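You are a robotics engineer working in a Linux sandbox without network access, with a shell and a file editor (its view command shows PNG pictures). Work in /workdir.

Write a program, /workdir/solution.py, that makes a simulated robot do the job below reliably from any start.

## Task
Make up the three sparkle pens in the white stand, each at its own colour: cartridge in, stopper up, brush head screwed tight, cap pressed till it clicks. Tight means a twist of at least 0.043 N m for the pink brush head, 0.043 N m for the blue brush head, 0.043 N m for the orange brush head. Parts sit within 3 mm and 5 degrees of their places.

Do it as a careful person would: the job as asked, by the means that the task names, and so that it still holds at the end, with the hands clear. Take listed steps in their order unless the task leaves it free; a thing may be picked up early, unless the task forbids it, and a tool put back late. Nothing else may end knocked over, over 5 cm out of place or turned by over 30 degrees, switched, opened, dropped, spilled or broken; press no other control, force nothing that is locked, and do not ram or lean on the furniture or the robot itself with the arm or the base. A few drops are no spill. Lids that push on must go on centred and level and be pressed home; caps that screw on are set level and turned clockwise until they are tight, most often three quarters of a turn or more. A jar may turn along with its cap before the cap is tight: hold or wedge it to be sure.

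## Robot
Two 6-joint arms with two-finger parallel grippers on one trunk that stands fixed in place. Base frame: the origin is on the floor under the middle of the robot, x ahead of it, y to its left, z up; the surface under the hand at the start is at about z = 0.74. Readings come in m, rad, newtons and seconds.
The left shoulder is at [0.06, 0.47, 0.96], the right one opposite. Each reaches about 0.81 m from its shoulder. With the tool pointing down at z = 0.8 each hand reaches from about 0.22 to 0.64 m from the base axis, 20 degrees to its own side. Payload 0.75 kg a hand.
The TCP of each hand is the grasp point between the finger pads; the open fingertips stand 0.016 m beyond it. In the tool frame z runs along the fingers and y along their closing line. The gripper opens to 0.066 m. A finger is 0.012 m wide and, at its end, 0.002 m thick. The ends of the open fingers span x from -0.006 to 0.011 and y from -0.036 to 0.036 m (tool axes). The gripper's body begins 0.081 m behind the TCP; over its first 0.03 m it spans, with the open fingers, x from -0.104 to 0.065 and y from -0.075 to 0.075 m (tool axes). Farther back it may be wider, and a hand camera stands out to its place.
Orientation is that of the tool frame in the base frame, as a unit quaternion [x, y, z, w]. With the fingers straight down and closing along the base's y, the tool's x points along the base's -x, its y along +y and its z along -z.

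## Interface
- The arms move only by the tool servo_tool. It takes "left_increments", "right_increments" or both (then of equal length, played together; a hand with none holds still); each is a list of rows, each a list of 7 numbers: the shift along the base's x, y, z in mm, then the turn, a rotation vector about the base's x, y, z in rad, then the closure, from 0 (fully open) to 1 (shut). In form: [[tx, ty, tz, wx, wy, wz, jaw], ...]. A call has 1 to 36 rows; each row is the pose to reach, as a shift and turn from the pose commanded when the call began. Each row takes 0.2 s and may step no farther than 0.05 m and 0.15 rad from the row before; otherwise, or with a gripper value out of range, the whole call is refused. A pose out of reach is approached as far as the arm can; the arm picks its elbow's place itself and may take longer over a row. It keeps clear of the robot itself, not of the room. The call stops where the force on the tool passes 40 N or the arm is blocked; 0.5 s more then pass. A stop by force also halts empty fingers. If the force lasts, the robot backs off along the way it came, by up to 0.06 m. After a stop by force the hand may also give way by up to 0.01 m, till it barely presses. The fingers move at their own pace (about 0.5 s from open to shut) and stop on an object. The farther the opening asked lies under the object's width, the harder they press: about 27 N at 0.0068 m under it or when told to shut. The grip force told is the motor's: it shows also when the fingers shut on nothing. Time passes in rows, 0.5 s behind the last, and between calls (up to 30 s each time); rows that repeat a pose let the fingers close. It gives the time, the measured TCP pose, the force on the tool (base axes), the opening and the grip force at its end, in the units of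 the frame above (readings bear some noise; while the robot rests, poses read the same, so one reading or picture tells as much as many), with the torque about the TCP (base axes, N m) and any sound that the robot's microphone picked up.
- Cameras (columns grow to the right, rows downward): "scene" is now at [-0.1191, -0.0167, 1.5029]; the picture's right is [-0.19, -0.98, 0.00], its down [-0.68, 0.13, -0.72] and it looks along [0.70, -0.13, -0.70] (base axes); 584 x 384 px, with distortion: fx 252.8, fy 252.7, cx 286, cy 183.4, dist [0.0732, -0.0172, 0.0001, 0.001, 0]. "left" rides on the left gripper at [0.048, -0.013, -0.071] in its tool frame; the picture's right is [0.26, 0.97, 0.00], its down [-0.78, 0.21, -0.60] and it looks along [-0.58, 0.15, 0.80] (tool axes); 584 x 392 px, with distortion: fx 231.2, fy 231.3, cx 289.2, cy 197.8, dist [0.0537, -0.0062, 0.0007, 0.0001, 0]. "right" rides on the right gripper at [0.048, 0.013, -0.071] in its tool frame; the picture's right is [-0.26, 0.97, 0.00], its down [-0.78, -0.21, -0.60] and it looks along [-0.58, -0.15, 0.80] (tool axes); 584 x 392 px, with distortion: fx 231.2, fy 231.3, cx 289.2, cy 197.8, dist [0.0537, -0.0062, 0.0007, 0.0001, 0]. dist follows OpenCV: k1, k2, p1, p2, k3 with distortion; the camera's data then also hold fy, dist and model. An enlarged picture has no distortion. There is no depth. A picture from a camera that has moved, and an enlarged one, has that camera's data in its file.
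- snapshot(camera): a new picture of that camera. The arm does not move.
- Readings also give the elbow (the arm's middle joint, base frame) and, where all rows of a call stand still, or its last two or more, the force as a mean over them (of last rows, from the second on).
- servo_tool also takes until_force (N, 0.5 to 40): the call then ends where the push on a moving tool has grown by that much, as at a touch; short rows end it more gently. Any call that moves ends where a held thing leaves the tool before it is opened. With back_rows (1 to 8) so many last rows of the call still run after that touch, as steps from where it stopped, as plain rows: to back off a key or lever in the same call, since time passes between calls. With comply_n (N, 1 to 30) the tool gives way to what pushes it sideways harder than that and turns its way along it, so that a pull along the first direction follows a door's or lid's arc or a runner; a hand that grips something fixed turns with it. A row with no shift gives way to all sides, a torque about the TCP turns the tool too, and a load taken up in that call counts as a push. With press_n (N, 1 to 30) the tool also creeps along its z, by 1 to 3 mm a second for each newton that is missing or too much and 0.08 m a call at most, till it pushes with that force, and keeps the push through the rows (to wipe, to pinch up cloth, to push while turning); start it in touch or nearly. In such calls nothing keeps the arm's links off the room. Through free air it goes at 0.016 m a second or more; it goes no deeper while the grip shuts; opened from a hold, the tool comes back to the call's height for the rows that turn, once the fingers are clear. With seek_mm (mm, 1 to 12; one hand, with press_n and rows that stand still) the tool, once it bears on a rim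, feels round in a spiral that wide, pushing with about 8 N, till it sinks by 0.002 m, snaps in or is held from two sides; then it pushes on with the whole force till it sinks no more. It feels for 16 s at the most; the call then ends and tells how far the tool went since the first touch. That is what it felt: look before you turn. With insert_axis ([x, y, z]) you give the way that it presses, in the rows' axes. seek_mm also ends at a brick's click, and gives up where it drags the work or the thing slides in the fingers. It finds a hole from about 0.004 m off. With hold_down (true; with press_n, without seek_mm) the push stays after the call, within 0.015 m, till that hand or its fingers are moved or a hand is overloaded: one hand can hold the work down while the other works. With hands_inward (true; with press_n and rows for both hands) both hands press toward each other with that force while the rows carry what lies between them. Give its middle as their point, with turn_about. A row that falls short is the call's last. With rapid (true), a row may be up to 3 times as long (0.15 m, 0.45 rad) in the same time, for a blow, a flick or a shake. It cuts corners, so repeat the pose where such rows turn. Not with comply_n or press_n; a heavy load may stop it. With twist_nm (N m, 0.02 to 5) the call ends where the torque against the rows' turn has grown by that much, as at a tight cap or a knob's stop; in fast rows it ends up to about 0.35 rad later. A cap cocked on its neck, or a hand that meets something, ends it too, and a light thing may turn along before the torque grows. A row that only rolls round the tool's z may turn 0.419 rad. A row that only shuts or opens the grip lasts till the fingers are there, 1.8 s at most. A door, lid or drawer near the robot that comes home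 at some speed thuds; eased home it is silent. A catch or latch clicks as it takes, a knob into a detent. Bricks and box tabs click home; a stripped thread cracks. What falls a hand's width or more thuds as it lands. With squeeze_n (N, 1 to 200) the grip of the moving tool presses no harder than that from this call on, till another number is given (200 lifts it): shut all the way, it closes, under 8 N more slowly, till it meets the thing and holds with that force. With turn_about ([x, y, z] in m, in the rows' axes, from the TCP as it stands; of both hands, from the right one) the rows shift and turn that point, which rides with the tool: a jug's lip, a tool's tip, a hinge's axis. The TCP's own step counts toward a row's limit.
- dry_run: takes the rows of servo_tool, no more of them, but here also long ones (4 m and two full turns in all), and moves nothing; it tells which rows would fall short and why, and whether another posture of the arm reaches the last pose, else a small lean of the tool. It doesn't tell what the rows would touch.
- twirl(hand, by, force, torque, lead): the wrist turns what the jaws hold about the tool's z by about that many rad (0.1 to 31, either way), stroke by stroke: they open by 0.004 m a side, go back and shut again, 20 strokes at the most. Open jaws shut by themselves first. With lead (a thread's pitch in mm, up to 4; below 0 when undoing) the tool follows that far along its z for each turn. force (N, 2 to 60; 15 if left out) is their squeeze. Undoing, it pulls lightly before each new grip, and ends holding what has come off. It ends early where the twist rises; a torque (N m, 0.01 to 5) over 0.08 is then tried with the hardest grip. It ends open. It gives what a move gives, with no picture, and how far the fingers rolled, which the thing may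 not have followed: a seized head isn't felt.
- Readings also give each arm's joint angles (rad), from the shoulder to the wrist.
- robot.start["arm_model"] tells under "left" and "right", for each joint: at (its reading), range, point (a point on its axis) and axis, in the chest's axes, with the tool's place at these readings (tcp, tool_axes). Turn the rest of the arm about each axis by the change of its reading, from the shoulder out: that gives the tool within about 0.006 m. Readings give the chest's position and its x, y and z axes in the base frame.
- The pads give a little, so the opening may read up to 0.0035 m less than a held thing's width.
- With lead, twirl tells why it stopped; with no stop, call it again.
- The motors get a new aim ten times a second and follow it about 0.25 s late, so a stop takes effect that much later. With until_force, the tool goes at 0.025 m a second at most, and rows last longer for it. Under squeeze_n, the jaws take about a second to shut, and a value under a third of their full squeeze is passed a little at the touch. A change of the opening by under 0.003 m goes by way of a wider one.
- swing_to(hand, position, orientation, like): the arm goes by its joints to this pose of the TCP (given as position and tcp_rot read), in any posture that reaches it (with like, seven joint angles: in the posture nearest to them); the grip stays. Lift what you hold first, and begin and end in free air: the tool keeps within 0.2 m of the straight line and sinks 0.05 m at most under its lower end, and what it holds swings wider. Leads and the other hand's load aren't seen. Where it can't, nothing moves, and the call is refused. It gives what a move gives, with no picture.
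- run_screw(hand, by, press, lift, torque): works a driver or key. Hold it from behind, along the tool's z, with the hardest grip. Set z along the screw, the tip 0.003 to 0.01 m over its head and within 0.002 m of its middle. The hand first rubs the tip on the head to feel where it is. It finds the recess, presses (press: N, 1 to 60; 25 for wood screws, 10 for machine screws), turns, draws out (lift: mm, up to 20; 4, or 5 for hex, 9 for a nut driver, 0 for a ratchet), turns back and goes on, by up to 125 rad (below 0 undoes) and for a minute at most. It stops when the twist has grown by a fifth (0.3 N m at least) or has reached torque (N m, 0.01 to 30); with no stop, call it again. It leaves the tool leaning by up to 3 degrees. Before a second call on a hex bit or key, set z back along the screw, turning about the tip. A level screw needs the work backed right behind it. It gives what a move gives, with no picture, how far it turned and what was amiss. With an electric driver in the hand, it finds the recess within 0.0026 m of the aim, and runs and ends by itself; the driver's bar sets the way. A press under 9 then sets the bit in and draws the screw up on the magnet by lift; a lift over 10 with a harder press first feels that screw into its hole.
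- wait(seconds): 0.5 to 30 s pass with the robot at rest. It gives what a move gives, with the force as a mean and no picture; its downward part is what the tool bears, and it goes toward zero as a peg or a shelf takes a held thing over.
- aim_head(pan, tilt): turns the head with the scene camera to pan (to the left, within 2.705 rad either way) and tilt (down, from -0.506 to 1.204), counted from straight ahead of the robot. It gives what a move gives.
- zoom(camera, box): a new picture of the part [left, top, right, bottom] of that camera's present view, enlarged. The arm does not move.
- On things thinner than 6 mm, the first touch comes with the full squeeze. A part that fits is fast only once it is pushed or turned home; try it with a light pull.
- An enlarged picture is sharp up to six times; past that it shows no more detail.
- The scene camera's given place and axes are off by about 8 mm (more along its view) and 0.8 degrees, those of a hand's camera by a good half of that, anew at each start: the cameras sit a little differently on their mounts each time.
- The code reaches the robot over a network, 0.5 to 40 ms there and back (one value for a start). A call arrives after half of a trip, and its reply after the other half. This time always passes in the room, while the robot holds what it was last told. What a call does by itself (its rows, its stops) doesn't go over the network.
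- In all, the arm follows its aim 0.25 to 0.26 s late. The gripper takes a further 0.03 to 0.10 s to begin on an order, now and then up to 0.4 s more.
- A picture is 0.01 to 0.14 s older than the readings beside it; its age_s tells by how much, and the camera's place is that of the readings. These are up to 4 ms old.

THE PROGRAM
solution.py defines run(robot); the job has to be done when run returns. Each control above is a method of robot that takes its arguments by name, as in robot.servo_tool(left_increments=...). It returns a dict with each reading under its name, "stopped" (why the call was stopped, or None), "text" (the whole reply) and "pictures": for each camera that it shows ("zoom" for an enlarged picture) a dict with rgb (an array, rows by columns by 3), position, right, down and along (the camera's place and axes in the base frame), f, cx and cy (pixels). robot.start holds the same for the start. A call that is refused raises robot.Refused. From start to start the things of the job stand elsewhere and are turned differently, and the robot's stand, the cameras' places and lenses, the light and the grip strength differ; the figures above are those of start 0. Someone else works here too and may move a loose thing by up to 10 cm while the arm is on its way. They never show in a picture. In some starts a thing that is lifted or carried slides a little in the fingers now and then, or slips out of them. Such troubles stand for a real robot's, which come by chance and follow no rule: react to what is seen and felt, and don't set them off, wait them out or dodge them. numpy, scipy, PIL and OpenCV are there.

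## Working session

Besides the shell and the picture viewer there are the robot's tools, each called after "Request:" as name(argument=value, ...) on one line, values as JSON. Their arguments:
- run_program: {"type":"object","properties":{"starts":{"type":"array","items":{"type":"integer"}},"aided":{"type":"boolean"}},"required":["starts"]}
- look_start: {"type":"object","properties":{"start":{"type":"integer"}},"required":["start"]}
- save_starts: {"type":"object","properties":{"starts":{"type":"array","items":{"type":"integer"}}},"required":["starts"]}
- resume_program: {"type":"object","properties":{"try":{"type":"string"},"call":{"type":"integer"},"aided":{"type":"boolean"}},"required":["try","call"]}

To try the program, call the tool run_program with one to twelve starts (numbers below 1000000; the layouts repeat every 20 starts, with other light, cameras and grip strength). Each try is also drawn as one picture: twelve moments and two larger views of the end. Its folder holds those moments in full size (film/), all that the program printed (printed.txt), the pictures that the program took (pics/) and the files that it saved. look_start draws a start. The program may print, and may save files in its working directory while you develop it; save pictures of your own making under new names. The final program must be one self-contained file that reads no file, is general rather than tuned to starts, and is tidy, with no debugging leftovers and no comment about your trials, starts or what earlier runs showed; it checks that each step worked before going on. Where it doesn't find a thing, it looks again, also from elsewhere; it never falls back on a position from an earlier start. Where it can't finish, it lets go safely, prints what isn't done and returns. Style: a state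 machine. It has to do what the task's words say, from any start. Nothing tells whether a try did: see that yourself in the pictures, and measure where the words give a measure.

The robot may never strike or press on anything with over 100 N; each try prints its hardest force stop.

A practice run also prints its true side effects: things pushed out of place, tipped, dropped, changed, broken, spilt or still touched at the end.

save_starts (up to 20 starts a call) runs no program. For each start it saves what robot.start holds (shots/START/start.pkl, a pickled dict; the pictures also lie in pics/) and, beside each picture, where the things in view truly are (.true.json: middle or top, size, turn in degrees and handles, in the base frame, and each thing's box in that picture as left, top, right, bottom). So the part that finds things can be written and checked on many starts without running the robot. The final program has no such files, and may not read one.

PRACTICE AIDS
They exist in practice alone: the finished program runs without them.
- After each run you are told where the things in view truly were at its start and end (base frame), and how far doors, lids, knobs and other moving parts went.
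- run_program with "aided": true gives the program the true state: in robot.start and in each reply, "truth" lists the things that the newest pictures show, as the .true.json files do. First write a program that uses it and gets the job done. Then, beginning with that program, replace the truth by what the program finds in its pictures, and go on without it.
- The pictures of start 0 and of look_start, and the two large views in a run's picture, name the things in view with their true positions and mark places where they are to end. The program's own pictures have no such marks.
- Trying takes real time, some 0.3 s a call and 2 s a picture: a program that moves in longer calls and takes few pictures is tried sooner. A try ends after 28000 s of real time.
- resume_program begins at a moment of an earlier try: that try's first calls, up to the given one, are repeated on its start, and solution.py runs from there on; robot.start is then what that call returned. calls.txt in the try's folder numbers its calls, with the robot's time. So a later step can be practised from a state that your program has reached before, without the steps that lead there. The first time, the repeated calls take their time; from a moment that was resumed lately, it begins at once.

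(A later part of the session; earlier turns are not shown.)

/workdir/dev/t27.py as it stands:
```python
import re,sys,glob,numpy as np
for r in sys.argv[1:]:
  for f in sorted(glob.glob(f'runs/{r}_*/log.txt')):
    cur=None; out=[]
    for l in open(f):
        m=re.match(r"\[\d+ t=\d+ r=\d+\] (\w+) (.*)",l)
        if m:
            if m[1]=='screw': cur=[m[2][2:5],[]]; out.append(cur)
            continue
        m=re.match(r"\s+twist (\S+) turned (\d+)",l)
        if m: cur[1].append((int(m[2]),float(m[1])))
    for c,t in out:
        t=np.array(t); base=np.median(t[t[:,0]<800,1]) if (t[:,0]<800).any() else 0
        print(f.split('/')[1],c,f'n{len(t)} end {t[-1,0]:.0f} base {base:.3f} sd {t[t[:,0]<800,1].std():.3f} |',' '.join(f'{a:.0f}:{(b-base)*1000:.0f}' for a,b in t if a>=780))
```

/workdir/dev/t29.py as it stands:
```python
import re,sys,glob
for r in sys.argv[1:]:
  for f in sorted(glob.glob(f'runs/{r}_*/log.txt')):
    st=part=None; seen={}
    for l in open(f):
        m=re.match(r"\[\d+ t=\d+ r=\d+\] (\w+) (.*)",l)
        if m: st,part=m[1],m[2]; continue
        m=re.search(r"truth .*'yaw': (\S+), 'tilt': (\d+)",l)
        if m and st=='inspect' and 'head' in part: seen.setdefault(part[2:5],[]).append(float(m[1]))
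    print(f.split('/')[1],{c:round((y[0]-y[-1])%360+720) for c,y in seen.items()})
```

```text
truly, at the start (base frame, m): pink pen barrel middle [0.52, 0.28, 0.797], turned -90.0 degrees; pink ink cartridge middle [0.39, 0.225, 0.793], turned -90.0 degrees; blue pen barrel middle [0.52, 0.225, 0.797], turned -76.0 degrees; blue ink cartridge middle [0.39, 0.335, 0.793], turned -90.0 degrees; orange pen barrel middle [0.52, 0.335, 0.797], turned -110.0 degrees; orange ink cartridge middle [0.39, 0.28, 0.793], turned -90.0 degrees; pink brush head middle [0.432, -0.252, 0.776], turned 63.0 degrees; pink brush cap middle [0.306, -0.139, 0.77], turned 108.0 degrees; blue brush head middle [0.406, -0.102, 0.776], turned 10.0 degrees; blue brush cap middle [0.319, -0.198, 0.77], turned -45.0 degrees; orange brush head middle [0.436, -0.161, 0.776], turned -146.0 degrees; orange brush cap middle [0.346, -0.099, 0.77], turned 25.0 degrees; black project board middle [0.45, 0.07, 0.756], turned -90.0 degrees; pen stand middle [0.49, 0.07, 0.767], turned -90.0 degrees; address label middle [0.576, 0.51, 0.815], turned -90.0 degrees; sparkle pen leaflet middle [0.769, 0.124, 0.873], turned -81.0 degrees
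truly, at the end (base frame, m): pink pen barrel middle [0.49, 0.12, 0.803], turned -150.0 degrees; blue pen barrel middle [0.49, 0.07, 0.803], turned -150.0 degrees; orange pen barrel middle [0.49, 0.02, 0.803], turned -92.0 degrees; pink brush head middle [0.49, 0.12, 0.864], turned -165.0 degrees; pink brush cap middle [0.49, 0.12, 0.878], turned 123.0 degrees; blue brush head middle [0.49, 0.07, 0.864], turned -125.0 degrees; blue brush cap middle [0.49, 0.07, 0.878], turned 148.0 degrees; orange brush head middle [0.49, 0.02, 0.864], turned -91.0 degrees; orange brush cap middle [0.49, 0.02, 0.878], turned 66.0 degrees; red mailer right front ear middle [0.325, 0.645, 0.741], turned to -0.0 degrees (shut 90.0, open 0.0); red mailer right inner wall middle [0.41, 0.572, 0.741], turned to 0.0 degrees (shut 90.0, open 0.0); red mailer right wall top middle [0.41, 0.604, 0.741], turned to 0.0 degrees (shut 90.0, open 0.0); red mailer right outer wall middle [0.41, 0.637, 0.741], turned to -0.0 degrees (shut 90.0, open 0.0); address label middle [0.576, 0.51, 0.815], turned -90.0 degrees; red mailer front wall middle [0.324, 0.76, 0.741], turned to 0.0 degrees (shut 90.0, open 0.0); red mailer right back ear middle [0.495, 0.645, 0.741], turned to 0.0 degrees (shut 90.0, open 0.0)
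truly, parts that move: red mailer right front ear turns from 90 (shut) to 0 (open) degrees: -0 at the start, -0 to -0 on the way, -0 at the end; red mailer right inner wall turns from 90 (shut) to 0 (open) degrees: 0 at the start, 0 to 0 on the way, 0 at the end; red mailer right wall top turns from 90 (shut) to 0 (open) degrees: 0 at the start, 0 to 0 on the way, 0 at the end; red mailer right outer wall turns from 90 (shut) to 0 (open) degrees: -0 at the start, -0 to -0 on the way, -0 at the end; red mailer front wall turns from 90 (shut) to 0 (open) degrees: 0 at the start, 0 to 0 on the way, 0 at the end; red mailer right back ear turns from 90 (shut) to 0 (open) degrees: 0 at the start, 0 to 0 on the way, 0 at the end
orange barrel: in place
blue barrel: in place
pink barrel: in place
orange cartridge: in place
blue cartridge: in place
pink cartridge: in place
pink head: in place
blue head: in place
orange head: in place
pink cap: in place
blue cap: in place
orange cap: in place
All three pens are made up.

start 115: the program ran to its end; ended at 1876 s after 1446 calls; force stops 0; side effects: none; picture: runs/037_start115/film.png
truly, at the start (base frame, m): pink pen barrel middle [0.42, 0.13, 0.797], turned -90.0 degrees; pink ink cartridge middle [0.29, 0.075, 0.793], turned -90.0 degrees; blue pen barrel middle [0.42, 0.075, 0.797], turned -76.0 degrees; blue ink cartridge middle [0.29, 0.185, 0.793], turned -90.0 degrees; orange pen barrel middle [0.42, 0.185, 0.797], turned -110.0 degrees; orange ink cartridge middle [0.29, 0.13, 0.793], turned -90.0 degrees; pink brush head middle [0.441, -0.478, 0.749], turned 163.0 degrees; pink brush cap middle [0.324, -0.311, 0.77], turned -147.0 degrees; blue brush head middle [0.475, -0.256, 0.776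], turned -115.0 degrees; blue brush cap middle [0.291, -0.383, 0.77], turned 165.0 degrees; orange brush head middle [0.462, -0.334, 0.776], turned 148.0 degrees; orange brush cap middle [0.322, -0.19, 0.77], turned 94.0 degrees; pen stand middle [0.39, -0.08, 0.767], turned -90.0 degrees; black project board middle [0.35, -0.08, 0.756], turned -90.0 degrees; sparkle pen leaflet middle [0.663, -0.049, 0.873], turned -92.0 degrees; address label middle [0.476, 0.36, 0.815], turned -90.0 degrees
truly, at the end (base frame, m): pink pen barrel middle [0.39, -0.03, 0.803], turned -151.0 degrees; blue pen barrel middle [0.39, -0.08, 0.803], turned -150.0 degrees; orange pen barrel middle [0.39, -0.13, 0.803], turned -30.0 degrees; pink brush head middle [0.39, -0.03, 0.864], turned 65.0 degrees; pink brush cap middle [0.39, -0.03, 0.878], turned 92.0 degrees; blue brush head middle [0.39, -0.08, 0.864], turned 122.0 degrees; blue brush cap middle [0.39, -0.08, 0.878], turned -15.0 degrees; orange brush head middle [0.39, -0.13, 0.864], turned -89.0 degrees; orange brush cap middle [0.39, -0.13, 0.878], turned 33.0 degrees; red mailer middle [0.31, 0.61, 0.741], turned -90.0 degrees; red mailer front wall middle [0.224, 0.61, 0.741], turned to 0.0 degrees (shut 90.0, open 0.0); red mailer right outer wall middle [0.31, 0.487, 0.741], turned to -0.0 degrees (shut 90.0, open 0.0); red mailer right front ear middle [0.225, 0.495, 0.741], turned to -0.0 degrees (shut 90.0, open 0.0); red mailer right wall top middle [0.31, 0.454, 0.741], turned to 0.0 degrees (shut 90.0, open 0.0); red mailer back wall middle [0.396, 0.61, 0.741], turned to -0.0 degrees (shut 90.0, open 0.0); red mailer right back ear middle [0.395, 0.495, 0.741], turned to 0.0 degrees (shut 90.0, open 0.0)
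truly, parts that move: red mailer right outer wall turns from 90 (shut) to 0 (open) degrees: -0 at the start, -0 to -0 on the way, -0 at the end; red mailer front wall turns from 90 (shut) to 0 (open) degrees: 0 at the start, 0 to 0 on the way, 0 at the end; red mailer right front ear turns from 90 (shut) to 0 (open) degrees: -0 at the start, -0 to -0 on the way, -0 at the end; red mailer right inner wall turns from 90 (shut) to 0 (open) degrees: 0 at the start, 0 to 0 on the way, 0 at the end; red mailer right wall top turns from 90 (shut) to 0 (open) degrees: 0 at the start, 0 to 0 on the way, 0 at the end; red mailer right back ear turns from 90 (shut) to 0 (open) degrees: 0 at the start, 0 to 0 on the way, 0 at the end; red mailer back wall turns from 90 (shut) to 0 (open) degrees: -0 at the start, -0 to -0 on the way, -0 at the end
orange barrel: in place
blue barrel: in place
pink barrel: in place
orange cartridge: in place
blue cartridge: in place
pink cartridge: in place
pink head: in place
blue head: in place
orange head: in place
pink cap: in place
blue cap: in place
orange cap: in place
All three pens are made up.

start 116: the program ran to its end; ended at 1825 s after 1395 calls; force stops 0; side effects: none; picture: runs/037_start116/film.png
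truly, at the start (base frame, m): pink pen barrel middle [0.47, 0.18, 0.797], turned -90.0 degrees; pink ink cartridge middle [0.34, 0.125, 0.793], turned -90.0 degrees; blue pen barrel middle [0.47, 0.125, 0.797], turned -76.0 degrees; blue ink cartridge middle [0.34, 0.235, 0.793], turned -90.0 degrees; orange pen barrel middle [0.47, 0.235, 0.797], turned -110.0 degrees; orange ink cartridge middle [0.34, 0.18, 0.793], turned -90.0 degrees; pink brush head middle [0.524, -0.301, 0.776], turned -32.0 degrees; pink brush cap middle [0.396, -0.243, 0.77], turned -53.0 degrees; blue brush head middle [0.438, -0.194, 0.776], turned 28.0 degrees; blue brush cap middle [0.284, -0.281, 0.77], turned -177.0 degrees; orange brush head middle [0.517, -0.246, 0.776], turned 83.0 degrees; orange brush cap middle [0.302, -0.135, 0.77], turned -48.0 degrees; pen stand middle [0.44, -0.03, 0.767], turned -90.0 degrees; black project board middle [0.4, -0.03, 0.756], turned -90.0 degrees; address label middle [0.526, 0.41, 0.815], turned -90.0 degrees; sparkle pen leaflet middle [0.706, -0.11, 0.873], turned -88.0 degrees
truly, at the end (base frame, m): pink pen barrel middle [0.441, 0.021, 0.803], turned -90.0 degrees; blue pen barrel middle [0.44, -0.03, 0.803], turned -151.0 degrees; orange pen barrel middle [0.44, -0.08, 0.803], turned -90.0 degrees; pink brush head middle [0.441, 0.021, 0.864], turned 136.0 degrees; pink brush cap middle [0.441, 0.021, 0.878], turned 173.0 degrees; blue brush head middle [0.44, -0.03, 0.864], turned 73.0 degrees; blue brush cap middle [0.44, -0.03, 0.878], turned 34.0 degrees; orange brush head middle [0.44, -0.08, 0.864], turned -82.0 degrees; orange brush cap middle [0.44, -0.08, 0.878], turned 147.0 degrees; red mailer right front ear middle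 [0.275, 0.545, 0.741], turned to -0.0 degrees (shut 90.0, open 0.0); red mailer right outer wall middle [0.36, 0.537, 0.741], turned to -0.0 degrees (shut 90.0, open 0.0); red mailer right wall top middle [0.36, 0.504, 0.741], turned to 0.0 degrees (shut 90.0, open 0.0); red mailer right inner wall middle [0.36, 0.472, 0.741], turned to 0.0 degrees (shut 90.0, open 0.0); red mailer front wall middle [0.274, 0.66, 0.741], turned to 0.0 degrees (shut 90.0, open 0.0); red mailer middle [0.36, 0.66, 0.741], turned -90.0 degrees; red mailer right back ear middle [0.445, 0.545, 0.741], turned to 0.0 degrees (shut 90.0, open 0.0)
truly, parts that move: red mailer right front ear turns from 90 (shut) to 0 (open) degrees: -0 at the start, -0 to -0 on the way, -0 at the end; red mailer right outer wall turns from 90 (shut) to 0 (open) degrees: -0 at the start, -0 to -0 on the way, -0 at the end; red mailer right wall top turns from 90 (shut) to 0 (open) degrees: 0 at the start, 0 to 0 on the way, 0 at the end; red mailer right inner wall turns from 90 (shut) to 0 (open) degrees: 0 at the start, 0 to 0 on the way, 0 at the end; red mailer front wall turns from 90 (shut) to 0 (open) degrees: 0 at the start, 0 to 0 on the way, 0 at the end; red mailer right back ear turns from 90 (shut) to 0 (open) degrees: 0 at the start, 0 to 0 on the way, 0 at the end
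orange barrel: in place
blue barrel: in place
pink barrel: in place
orange cartridge: in place
blue cartridge: in place
pink cartridge: in place
pink head: in place
blue head: in place
orange head: in place
pink cap: in place
blue cap: in place
orange cap: in place
All three pens are made up.

start 117: the program ran to its end; ended at 1799 s after 1348 calls; force stops 0; side effects: none; picture: runs/037_start117/film.png
truly, at the start (base frame, m): pink pen barrel middle [0.47, 0.23, 0.797], turned -90.0 degrees; pink ink cartridge middle [0.34, 0.175, 0.793], turned -90.0 degrees; blue pen barrel middle [0.47, 0.175, 0.797], turned -76.0 degrees; blue ink cartridge middle [0.34, 0.285, 0.793], turned -90.0 degrees; orange pen barrel middle [0.47, 0.285, 0.797], turned -110.0 degrees; orange ink cartridge middle [0.34, 0.23, 0.793], turned -90.0 degrees; pink brush head middle [0.412, -0.286, 0.776], turned 27.0 degrees; pink brush cap middle [0.285, -0.134, 0.77], turned -119.0 degrees; blue brush head middle [0.485, -0.109, 0.776], turned -80.0 degrees; blue brush cap middle [0.363, -0.233, 0.77], turned -108.0 degrees; orange brush head middle [0.507, -0.159, 0.776], turned -28.0 degrees; orange brush cap middle [0.304, -0.067, 0.77], turned 117.0 degrees; black project board middle [0.4, 0.02, 0.756], turned -90.0 degrees; pen stand middle [0.44, 0.02, 0.767], turned -90.0 degrees; address label middle [0.526, 0.46, 0.815], turned -90.0 degrees
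truly, at the end (base frame, m): pink pen barrel middle [0.441, 0.07, 0.803], turned -91.0 degrees; blue pen barrel middle [0.44, 0.02, 0.803], turned -150.0 degrees; orange pen barrel middle [0.44, -0.03, 0.803], turned -91.0 degrees; pink brush head middle [0.441, 0.07, 0.864], turned 86.0 degrees; pink brush cap middle [0.441, 0.07, 0.878], turned 121.0 degrees; blue brush head middle [0.44, 0.02, 0.864], turned 101.0 degrees; blue brush cap middle [0.44, 0.02, 0.878], turned 117.0 degrees; orange brush head middle [0.44, -0.03, 0.864], turned 167.0 degrees; orange brush cap middle [0.44, -0.03, 0.878], turned 57.0 degrees; red mailer right front ear middle [0.275, 0.595, 0.741], turned to -0.0 degrees (shut 90.0, open 0.0); red mailer right wall top middle [0.36, 0.554, 0.741], turned to 0.0 degrees (shut 90.0, open 0.0); red mailer right outer wall middle [0.36, 0.587, 0.741], turned to -0.0 degrees (shut 90.0, open 0.0); red mailer right inner wall middle [0.36, 0.522, 0.741], turned to 0.0 degrees (shut 90.0, open 0.0); red mailer front wall middle [0.274, 0.71, 0.741], turned to 0.0 degrees (shut 90.0, open 0.0); address label middle [0.526, 0.46, 0.815], turned -90.0 degrees; red mailer right back ear middle [0.445, 0.595, 0.741], turned to 0.0 degrees (shut 90.0, open 0.0)
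truly, parts that move: red mailer right front ear turns from 90 (shut) to 0 (open) degrees: -0 at the start, -0 to -0 on the way, -0 at the end; red mailer right wall top turns from 90 (shut) to 0 (open) degrees: 0 at the start, 0 to 0 on the way, 0 at the end; red mailer right outer wall turns from 90 (shut) to 0 (open) degrees: -0 at the start, -0 to -0 on the way, -0 at the end; red mailer right inner wall turns from 90 (shut) to 0 (open) degrees: 0 at the start, 0 to 0 on the way, 0 at the end; red mailer front wall turns from 90 (shut) to 0 (open) degrees: 0 at the start, 0 to 0 on the way, 0 at the end; red mailer right back ear turns from 90 (shut) to 0 (open) degrees: 0 at the start, 0 to 0 on the way, 0 at the end
orange barrel: in place
blue barrel: in place
pink barrel: in place
orange cartridge: in place
blue cartridge: in place
pink cartridge: in place
pink head: in place
blue head: in place
orange head: in place
pink cap: in place
blue cap: in place
orange cap: in place
All three pens are made up.

start 118: the program ran to its end; ended at 1906 s after 1425 calls; force stops 0; side effects: none; picture: runs/037_start118/film.png
truly, at the start (base frame, m): pink pen barrel middle [0.47, 0.23, 0.797], turned -90.0 degrees; pink ink cartridge middle [0.34, 0.175, 0.793], turned -90.0 degrees; blue pen barrel middle [0.47, 0.175, 0.797], turned -76.0 degrees; blue ink cartridge middle [0.34, 0.285, 0.793], turned -90.0 degrees; orange pen barrel middle [0.47, 0.285, 0.797], turned -110.0 degrees; orange ink cartridge middle [0.34, 0.23, 0.793], turned -90.0 degrees; pink brush head middle [0.518, -0.229, 0.776], turned -174.0 degrees; pink brush cap middle [0.414, -0.17, 0.77], turned -127.0 degrees; blue brush head middle [0.455, -0.088, 0.776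], turned -32.0 degrees; blue brush cap middle [0.42, -0.207, 0.77], turned 57.0 degrees; orange brush head middle [0.596, -0.158, 0.749], turned 91.0 degrees; orange brush cap middle [0.37, -0.13, 0.77], turned 38.0 degrees; pen stand middle [0.44, 0.02, 0.767], turned -90.0 degrees; black project board middle [0.4, 0.02, 0.756], turned -90.0 degrees; address label middle [0.525, 0.46, 0.815], turned -90.0 degrees; sparkle pen leaflet middle [0.722, -0.006, 0.873], turned -93.0 degrees
truly, at the end (base frame, m): pink pen barrel middle [0.44, 0.07, 0.803], turned -90.0 degrees; blue pen barrel middle [0.44, 0.02, 0.803], turned -150.0 degrees; orange pen barrel middle [0.44, -0.03, 0.803], turned -91.0 degrees; pink brush head middle [0.44, 0.07, 0.864], turned 140.0 degrees; pink brush cap middle [0.44, 0.07, 0.878], turned 40.0 degrees; blue brush head middle [0.44, 0.02, 0.864], turned 104.0 degrees; blue brush cap middle [0.44, 0.02, 0.878], turned 121.0 degrees; orange brush head middle [0.44, -0.03, 0.864], turned -91.0 degrees; orange brush cap middle [0.44, -0.03, 0.878], turned 84.0 degrees; red mailer right front ear middle [0.275, 0.595, 0.741], turned to -0.0 degrees (shut 90.0, open 0.0); red mailer right wall top middle [0.36, 0.554, 0.741], turned to 0.0 degrees (shut 90.0, open 0.0); red mailer right inner wall middle [0.36, 0.522, 0.741], turned to 0.0 degrees (shut 90.0, open 0.0); red mailer right outer wall middle [0.36, 0.587, 0.741], turned to -0.0 degrees (shut 90.0, open 0.0); address label middle [0.525, 0.46, 0.815], turned -90.0 degrees; red mailer right back ear middle [0.444, 0.595, 0.741], turned to 0.0 degrees (shut 90.0, open 0.0); red mailer front wall middle [0.274, 0.71, 0.741], turned to 0.0 degrees (shut 90.0, open 0.0)
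truly, parts that move: red mailer right front ear turns from 90 (shut) to 0 (open) degrees: -0 at the start, -0 to -0 on the way, -0 at the end; red mailer right wall top turns from 90 (shut) to 0 (open) degrees: 0 at the start, 0 to 0 on the way, 0 at the end; red mailer right outer wall turns from 90 (shut) to 0 (open) degrees: -0 at the start, -0 to -0 on the way, -0 at the end; red mailer right inner wall turns from 90 (shut) to 0 (open) degrees: 0 at the start, 0 to 0 on the way, 0 at the end; red mailer right back ear turns from 90 (shut) to 0 (open) degrees: 0 at the start, 0 to 0 on the way, 0 at the end; red mailer front wall turns from 90 (shut) to 0 (open) degrees: 0 at the start, 0 to 0 on the way, 0 at the end
orange barrel: in place
blue barrel: in place
pink barrel: in place
orange cartridge: in place
blue cartridge: in place
pink cartridge: in place
pink head: in place
blue head: in place
orange head: in place
pink cap: in place
blue cap: in place
orange cap: in place
All three pens are made up.

start 119: the program ran to its end; ended at 1839 s after 1345 calls; force stops 0; side effects: none; picture: runs/037_start119/film.png
truly, at the start (base frame, m): pink pen barrel middle [0.47, 0.28, 0.797], turned -90.0 degrees; pink ink cartridge middle [0.34, 0.225, 0.793], turned -90.0 degrees; blue pen barrel middle [0.47, 0.225, 0.797], turned -76.0 degrees; blue ink cartridge middle [0.34, 0.335, 0.793], turned -90.0 degrees; orange pen barrel middle [0.47, 0.335, 0.797], turned -110.0 degrees; orange ink cartridge middle [0.34, 0.28, 0.793], turned -90.0 degrees; pink brush head middle [0.381, -0.213, 0.776], turned -139.0 degrees; pink brush cap middle [0.275, -0.087, 0.77], turned 59.0 degrees; blue brush head middle [0.399, -0.069, 0.776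], turned 134.0 degrees; blue brush cap middle [0.289, -0.162, 0.77], turned 105.0 degrees; orange brush head middle [0.475, -0.101, 0.776], turned 169.0 degrees; orange brush cap middle [0.355, 0.024, 0.77], turned 118.0 degrees; pen stand middle [0.44, 0.07, 0.767], turned -90.0 degrees; black project board middle [0.4, 0.07, 0.756], turned -90.0 degrees; address label middle [0.526, 0.51, 0.815], turned -90.0 degrees; sparkle pen leaflet middle [0.731, 0.125, 0.873], turned -87.0 degrees
truly, at the end (base frame, m): pink pen barrel middle [0.44, 0.12, 0.803], turned -91.0 degrees; blue pen barrel middle [0.44, 0.071, 0.803], turned -150.0 degrees; orange pen barrel middle [0.44, 0.02, 0.803], turned -150.0 degrees; pink brush head middle [0.44, 0.12, 0.864], turned -139.0 degrees; pink brush cap middle [0.44, 0.12, 0.878], turned 105.0 degrees; blue brush head middle [0.44, 0.071, 0.864], turned 15.0 degrees; blue brush cap middle [0.44, 0.071, 0.878], turned 177.0 degrees; orange brush head middle [0.44, 0.02, 0.864], turned -68.0 degrees; orange brush cap middle [0.44, 0.02, 0.878], turned 134.0 degrees; red mailer right inner wall middle [0.36, 0.572, 0.741], turned to 0.0 degrees (shut 90.0, open 0.0); red mailer right wall top middle [0.36, 0.604, 0.741], turned to 0.0 degrees (shut 90.0, open 0.0); red mailer right front ear middle [0.275, 0.645, 0.741], turned to -0.0 degrees (shut 90.0, open 0.0); address label middle [0.526, 0.51, 0.815], turned -90.0 degrees; red mailer right outer wall middle [0.36, 0.637, 0.741], turned to -0.0 degrees (shut 90.0, open 0.0); red mailer right back ear middle [0.445, 0.645, 0.741], turned to 0.0 degrees (shut 90.0, open 0.0); red mailer front wall middle [0.274, 0.76, 0.741], turned to 0.0 degrees (shut 90.0, open 0.0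)
truly, parts that move: red mailer right inner wall turns from 90 (shut) to 0 (open) degrees: 0 at the start, 0 to 0 on the way, 0 at the end; red mailer right wall top turns from 90 (shut) to 0 (open) degrees: 0 at the start, 0 to 0 on the way, 0 at the end; red mailer right front ear turns from 90 (shut) to 0 (open) degrees: -0 at the start, -0 to -0 on the way, -0 at the end; red mailer right back ear turns from 90 (shut) to 0 (open) degrees: 0 at the start, 0 to 0 on the way, 0 at the end; red mailer right outer wall turns from 90 (shut) to 0 (open) degrees: -0 at the start, -0 to -0 on the way, -0 at the end; red mailer front wall turns from 90 (shut) to 0 (open) degrees: 0 at the start, 0 to 0 on the way, 0 at the end
orange barrel: in place
blue barrel: in place
pink barrel: in place
orange cartridge: in place
blue cartridge: in place
pink cartridge: in place
pink head: in place
blue head: in place
orange head: in place
pink cap: in place
blue cap: in place
orange cap: in place
All three pens are made up.
```

```bash
cd /workdir && cp -r src dev/src_037 && wc -l src/*.py && python3 dev/t29.py 037; python3 dev/t35.py 037 | tail -50
```

```text
  293 src/a_geom.py
  250 src/b_arm.py
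  335 src/c_sight.py
  104 src/d_room.py
  764 src/e_job.py
 1746 total
037_start104 {'pin': 903, 'blu': 902, 'ora': 903}
037_start107 {'pin': 903, 'blu': 902, 'ora': 902}
037_start109 {'pin': 904, 'blu': 902, 'ora': 903}
037_start111 {'pin': 901, 'blu': 900, 'ora': 903}
037_start112 {'pin': 900, 'blu': 903, 'ora': 902}
037_start113 {'pin': 904, 'blu': 903, 'ora': 904}
037_start114 {'pin': 902, 'blu': 900, 'ora': 904}
037_start115 {'pin': 903, 'blu': 902, 'ora': 902}
037_start116 {'pin': 904, 'blu': 902, 'ora': 897}
037_start117 {'pin': 904, 'blu': 901, 'ora': 903}
037_start118 {'pin': 904, 'blu': 904, 'ora': 904}
037_start119 {'pin': 904, 'blu': 901, 'ora': 904}
037_start104 pin r q2 0.73-1.10 first z [-0.7  0.2 -0.4] shutmove max 4.3 rise max 0.8 min -1.8 xy max 2.1 21
037_start104 blu r q2 0.78-1.09 first z [0.3 0.9 0.7] shutmove max 2.5 rise max 0.2 min -1.7 xy max 1.5 21
037_start104 ora r q2 1.22-1.53 first z [-1.2 -0.9 -1.3] shutmove max 2.6 rise max 0.3 min -0.7 xy max 2.0 21
037_start107 pin l q2 0.99-1.20 first z [-0.7 -0.1 -0.7] shutmove max 2.0 rise max 0.2 min -0.9 xy max 1.4 21
037_start107 blu r q2 0.77-1.28 first z [0.2 4.1 3.8] shutmove max 4.1 rise max 0.4 min -0.6 xy max 2.0 21
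037_start107 ora r q2 1.07-1.58 first z [-0.1 -1.9 -0.3] shutmove max 2.9 rise max 2.2 min -0.1 xy max 2.1 21
037_start109 pin l q2 0.80-1.15 first z [-0.1 -0.2 -0.3] shutmove max 2.5 rise max 0.8 min -0.5 xy max 1.8 21
037_start109 blu r q2 0.62-0.96 first z [0.9 1.9 1.5] shutmove max 8.2 rise max -0.1 min -2.2 xy max 2.5 24
037_start109 ora r q2 0.69-1.13 first z [-0.7  1.1 -0.1] shutmove max 2.7 rise max 0.5 min -2.0 xy max 2.4 21
037_start111 pin l q2 1.33-1.52 first z [-0.3 -0.1 -0.4] shutmove max 3.2 rise max 0.3 min -0.6 xy max 1.9 21
037_start111 blu l q2 0.79-1.22 first z [-0.8 -0.6 -0.7] shutmove max 2.9 rise max 0.5 min -0.5 xy max 1.4 25
037_start111 ora r q2 0.72-1.15 first z [-0.1  1.6  0.3] shutmove max 2.7 rise max 0.4 min -1.3 xy max 2.0 21
037_start112 pin r q2 0.65-1.08 first z [-0.6 -0.2 -1.1] shutmove max 4.3 rise max 1.5 min -1.2 xy max 1.6 21
037_start112 blu r q2 0.76-1.19 first z [-1.5 -0.4 -1.3] shutmove max 2.3 rise max 0.2 min -1.0 xy max 1.1 21
037_start112 ora r q2 0.94-1.58 first z [-0.1  1.3  2.2] shutmove max 1.5 rise max 1.9 min -0.5 xy max 3.0 21
037_start113 pin l q2 1.51-1.70 first z [-0.4 -0.1 -0.8] shutmove max 1.1 rise max 1.1 min -0.8 xy max 1.8 21
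037_start113 blu r q2 0.55-0.97 first z [-1.9  6.4  5.7] shutmove max 8.6 rise max 0.4 min -0.7 xy max 2.3 21
037_start113 ora r q2 0.98-1.26 first z [-0.5  1.5  0.5] shutmove max 2.9 rise max 0.4 min -1.0 xy max 2.1 21
037_start114 pin l q2 1.32-1.52 first z [-0.8 -0.8 -1.3] shutmove max 2.5 rise max 1.1 min -0.5 xy max 1.6 21
037_start114 blu l q2 0.72-1.08 first z [-0.   0.1 -0.1] shutmove max 2.0 rise max 0.1 min -0.5 xy max 1.6 25
037_start114 ora r q2 0.72-1.17 first z [0.7 0.4 0.5] shutmove max 2.2 rise max 0.0 min -1.2 xy max 2.8 21
037_start115 pin l q2 0.97-1.16 first z [-0.9  3.4  2.9] shutmove max 4.6 rise max 0.2 min -0.9 xy max 2.0 21
037_start115 blu r q2 1.29-1.64 first z [0.6 0.6 0. ] shutmove max 1.8 rise max 1.9 min -0.9 xy max 2.3 21
037_start115 ora r q2 1.48-1.89 first z [ 0.2 -0.1  0.8] shutmove max 2.6 rise max 5.3 min -0.0 xy max 2.1 21
037_start116 pin l q2 1.12-1.34 first z [ 0.4  0.1 -0.8] shutmove max 2.1 rise max 0.1 min -1.2 xy max 2.6 21
037_start116 blu r q2 0.74-1.25 first z [-1.7 -2.4 -3.2] shutmove max 2.5 rise max 0.7 min -0.8 xy max 2.5 21
037_start116 ora r q2 1.05-1.56 first z [-1.  -1.5  0.6] shutmove max 2.1 rise max 2.4 min -0.1 xy max 1.6 21
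037_start117 pin l q2 1.29-1.54 first z [-0.8 -0.7 -0.6] shutmove max 2.5 rise max 0.9 min -0.3 xy max 1.4 21
037_start117 blu r q2 0.69-1.12 first z [-0.8 -0.9 -1.6] shutmove max 3.1 rise max 0.4 min -1.3 xy max 2.0 21
037_start117 ora r q2 0.91-1.36 first z [-0.6  2.1  0.9] shutmove max 2.8 rise max 0.1 min -1.2 xy max 1.5 21
037_start118 pin l q2 1.39-1.57 first z [0.1 0.2 0.2] shutmove max 1.6 rise max 0.3 min -0.3 xy max 1.7 21
037_start118 blu r q2 0.72-0.98 first z [1.5 2.  1.1] shutmove max 2.1 rise max 0.6 min -1.0 xy max 2.4 21
037_start118 ora r q2 1.14-1.37 first z [-1.6 -1.3 -1.9] shutmove max 2.1 rise max 0.2 min -0.9 xy max 1.5 21
037_start119 pin l q2 1.53-1.70 first z [-0.5 -0.2 -0.5] shutmove max 2.5 rise max 1.6 min -1.2 xy max 2.1 21
037_start119 blu l q2 0.79-1.30 first z [-0.  -1.2 -1.4] shutmove max 1.8 rise max 1.0 min -0.8 xy max 1.9 21
037_start119 ora r q2 0.96-1.24 first z [ 0.7 -0.6 -2.4] shutmove max 2.7 rise max -0.1 min -1.8 xy max 1.9 21
```

```bash
cd /workdir && grep -c "EXC\|STAND NOT SEEN\|out of reach" runs/037*/log.txt; grep "EXC\|STAND NOT SEEN\|out of reach" runs/037*/log.txt | head -40; python3 dev/t27.py 037 | tail -50
```

```text
runs/037_start104/log.txt:0
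runs/037_start107/log.txt:0
runs/037_start109/log.txt:1
runs/037_start111/log.txt:0
runs/037_start112/log.txt:1
runs/037_start113/log.txt:0
runs/037_start114/log.txt:0
runs/037_start115/log.txt:0
runs/037_start116/log.txt:0
runs/037_start117/log.txt:0
runs/037_start118/log.txt:0
runs/037_start119/log.txt:0
runs/037_start109/log.txt:   EXC Trouble('its place is not to be made out')
runs/037_start112/log.txt:   EXC Trouble('the fingers met something')
037_start104 pin n12 end 1020 base 0.000 sd nan | 800:28 820:43 840:-13 860:1 880:13 900:103 920:174 940:50 960:41 980:137 1000:137 1020:75
037_start104 blu n12 end 1020 base 0.000 sd nan | 800:67 820:31 840:27 860:24 880:37 900:98 920:136 940:126 960:110 980:107 1000:136 1020:114
037_start104 ora n12 end 1020 base 0.000 sd nan | 800:28 820:60 840:25 860:26 880:41 900:62 920:118 940:127 960:120 980:88 1000:115 1020:178
037_start107 pin n12 end 1020 base 0.000 sd nan | 800:47 820:68 840:57 860:64 880:71 900:63 920:105 940:217 960:136 980:117 1000:145 1020:199
037_start107 blu n12 end 1020 base 0.000 sd nan | 800:30 820:49 840:69 860:32 880:40 900:45 920:119 940:102 960:150 980:156 1000:134 1020:77
037_start107 ora n12 end 1020 base 0.000 sd nan | 800:22 820:30 840:-9 860:8 880:5 900:91 920:85 940:113 960:185 980:218 1000:59 1020:155
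037_start109 pin n12 end 1020 base 0.000 sd nan | 800:93 820:45 840:45 860:50 880:64 900:103 920:152 940:83 960:139 980:153 1000:156 1020:80
037_start109 blu n13 end 1030 base 0.037 sd 0.000 | 790:0 810:29 830:-4 850:17 870:-1 890:15 910:23 930:117 950:75 970:72 990:111 1010:57 1030:101
037_start109 ora n12 end 1020 base 0.000 sd nan | 800:72 820:39 840:52 860:35 880:38 900:81 920:84 940:65 960:163 980:123 1000:138 1020:110
037_start111 pin n12 end 1020 base 0.000 sd nan | 800:12 820:8 840:41 860:45 880:11 900:113 920:137 940:170 960:95 980:122 1000:159 1020:169
037_start111 blu n12 end 1020 base 0.000 sd nan | 800:39 820:42 840:48 860:57 880:53 900:54 920:91 940:134 960:183 980:192 1000:135 1020:160
037_start111 ora n12 end 1020 base 0.000 sd nan | 800:-5 820:30 840:31 860:39 880:92 900:56 920:78 940:88 960:132 980:157 1000:129 1020:94
037_start112 pin n12 end 1020 base 0.000 sd nan | 800:50 820:37 840:32 860:25 880:25 900:32 920:48 940:123 960:132 980:126 1000:163 1020:141
037_start112 blu n12 end 1020 base 0.000 sd nan | 800:-5 820:45 840:44 860:18 880:30 900:66 920:140 940:117 960:158 980:181 1000:109 1020:162
037_start112 ora n12 end 1020 base 0.000 sd nan | 800:46 820:44 840:30 860:-0 880:18 900:74 920:61 940:119 960:132 980:239 1000:171 1020:107
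037_start113 pin n12 end 1020 base 0.000 sd nan | 800:17 820:20 840:20 860:28 880:54 900:88 920:183 940:139 960:144 980:167 1000:141 1020:110
037_start113 blu n12 end 1020 base 0.000 sd nan | 800:44 820:43 840:24 860:62 880:70 900:64 920:155 940:141 960:132 980:129 1000:155 1020:129
037_start113 ora n12 end 1020 base 0.000 sd nan | 800:70 820:24 840:43 860:39 880:34 900:57 920:153 940:118 960:99 980:135 1000:118 1020:117
037_start114 pin n12 end 1020 base 0.000 sd nan | 800:46 820:55 840:75 860:32 880:83 900:77 920:121 940:172 960:181 980:211 1000:107 1020:168
037_start114 blu n12 end 1020 base 0.000 sd nan | 800:74 820:47 840:91 860:42 880:54 900:55 920:136 940:163 960:215 980:172 1000:160 1020:235
037_start114 ora n12 end 1020 base 0.000 sd nan | 800:101 820:35 840:46 860:59 880:20 900:55 920:55 940:167 960:169 980:155 1000:98 1020:157
037_start115 pin n12 end 1020 base 0.000 sd nan | 800:56 820:71 840:77 860:60 880:53 900:98 920:144 940:93 960:139 980:163 1000:125 1020:112
037_start115 blu n12 end 1020 base 0.000 sd nan | 800:61 820:18 840:14 860:39 880:39 900:62 920:138 940:138 960:99 980:85 1000:157 1020:138
037_start115 ora n12 end 1020 base 0.000 sd nan | 800:70 820:80 840:28 860:20 880:49 900:90 920:64 940:85 960:46 980:119 1000:159 1020:112
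037_start116 pin n12 end 1020 base 0.000 sd nan | 800:51 820:33 840:46 860:38 880:69 900:75 920:105 940:132 960:154 980:172 1000:152 1020:139
037_start116 blu n12 end 1020 base 0.000 sd nan | 800:47 820:58 840:19 860:50 880:66 900:24 920:65 940:166 960:174 980:188 1000:92 1020:172
037_start116 ora n12 end 1020 base 0.000 sd nan | 800:47 820:76 840:46 860:43 880:51 900:89 920:42 940:186 960:123 980:148 1000:93 1020:146
037_start117 pin n12 end 1020 base 0.000 sd nan | 800:10 820:39 840:42 860:14 880:46 900:53 920:84 940:159 960:156 980:224 1000:63 1020:148
037_start117 blu n12 end 1020 base 0.000 sd nan | 800:109 820:59 840:62 860:71 880:49 900:95 920:182 940:142 960:138 980:78 1000:171 1020:149
037_start117 ora n12 end 1020 base 0.000 sd nan | 800:22 820:65 840:16 860:34 880:41 900:118 920:197 940:157 960:138 980:181 1000:179 1020:136
037_start118 pin n12 end 1020 base 0.000 sd nan | 800:-3 820:24 840:8 860:21 880:13 900:56 920:127 940:106 960:74 980:83 1000:132 1020:109
037_start118 blu n12 end 1020 base 0.000 sd nan | 800:42 820:36 840:52 860:49 880:78 900:75 920:115 940:123 960:97 980:111 1000:65 1020:138
037_start118 ora n12 end 1020 base 0.000 sd nan | 800:78 820:40 840:41 860:42 880:24 900:124 920:133 940:119 960:112 980:65 1000:168 1020:108
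037_start119 pin n12 end 1020 base 0.000 sd nan | 800:45 820:61 840:46 860:60 880:55 900:81 920:169 940:102 960:178 980:164 1000:114 1020:82
037_start119 blu n12 end 1020 base 0.000 sd nan | 800:43 820:46 840:60 860:34 880:30 900:116 920:98 940:133 960:141 980:158 1000:200 1020:127
037_start119 ora n12 end 1020 base 0.000 sd nan | 800:119 820:42 840:22 860:19 880:49 900:97 920:171 940:98 960:171 980:161 1000:104 1020:104
numpy/_core/_methods.py:222: RuntimeWarning: Degrees of freedom <= 0 for slice
  ret = _var(a, axis=axis, dtype=dtype, out=out, ddof=ddof,
numpy/_core/_methods.py:180: RuntimeWarning: invalid value encountered in divide
  arrmean = um.true_divide(arrmean, div, out=arrmean,
numpy/_core/_methods.py:214: RuntimeWarning: invalid value encountered in scalar divide
  ret = ret.dtype.type(ret / rcount)
```

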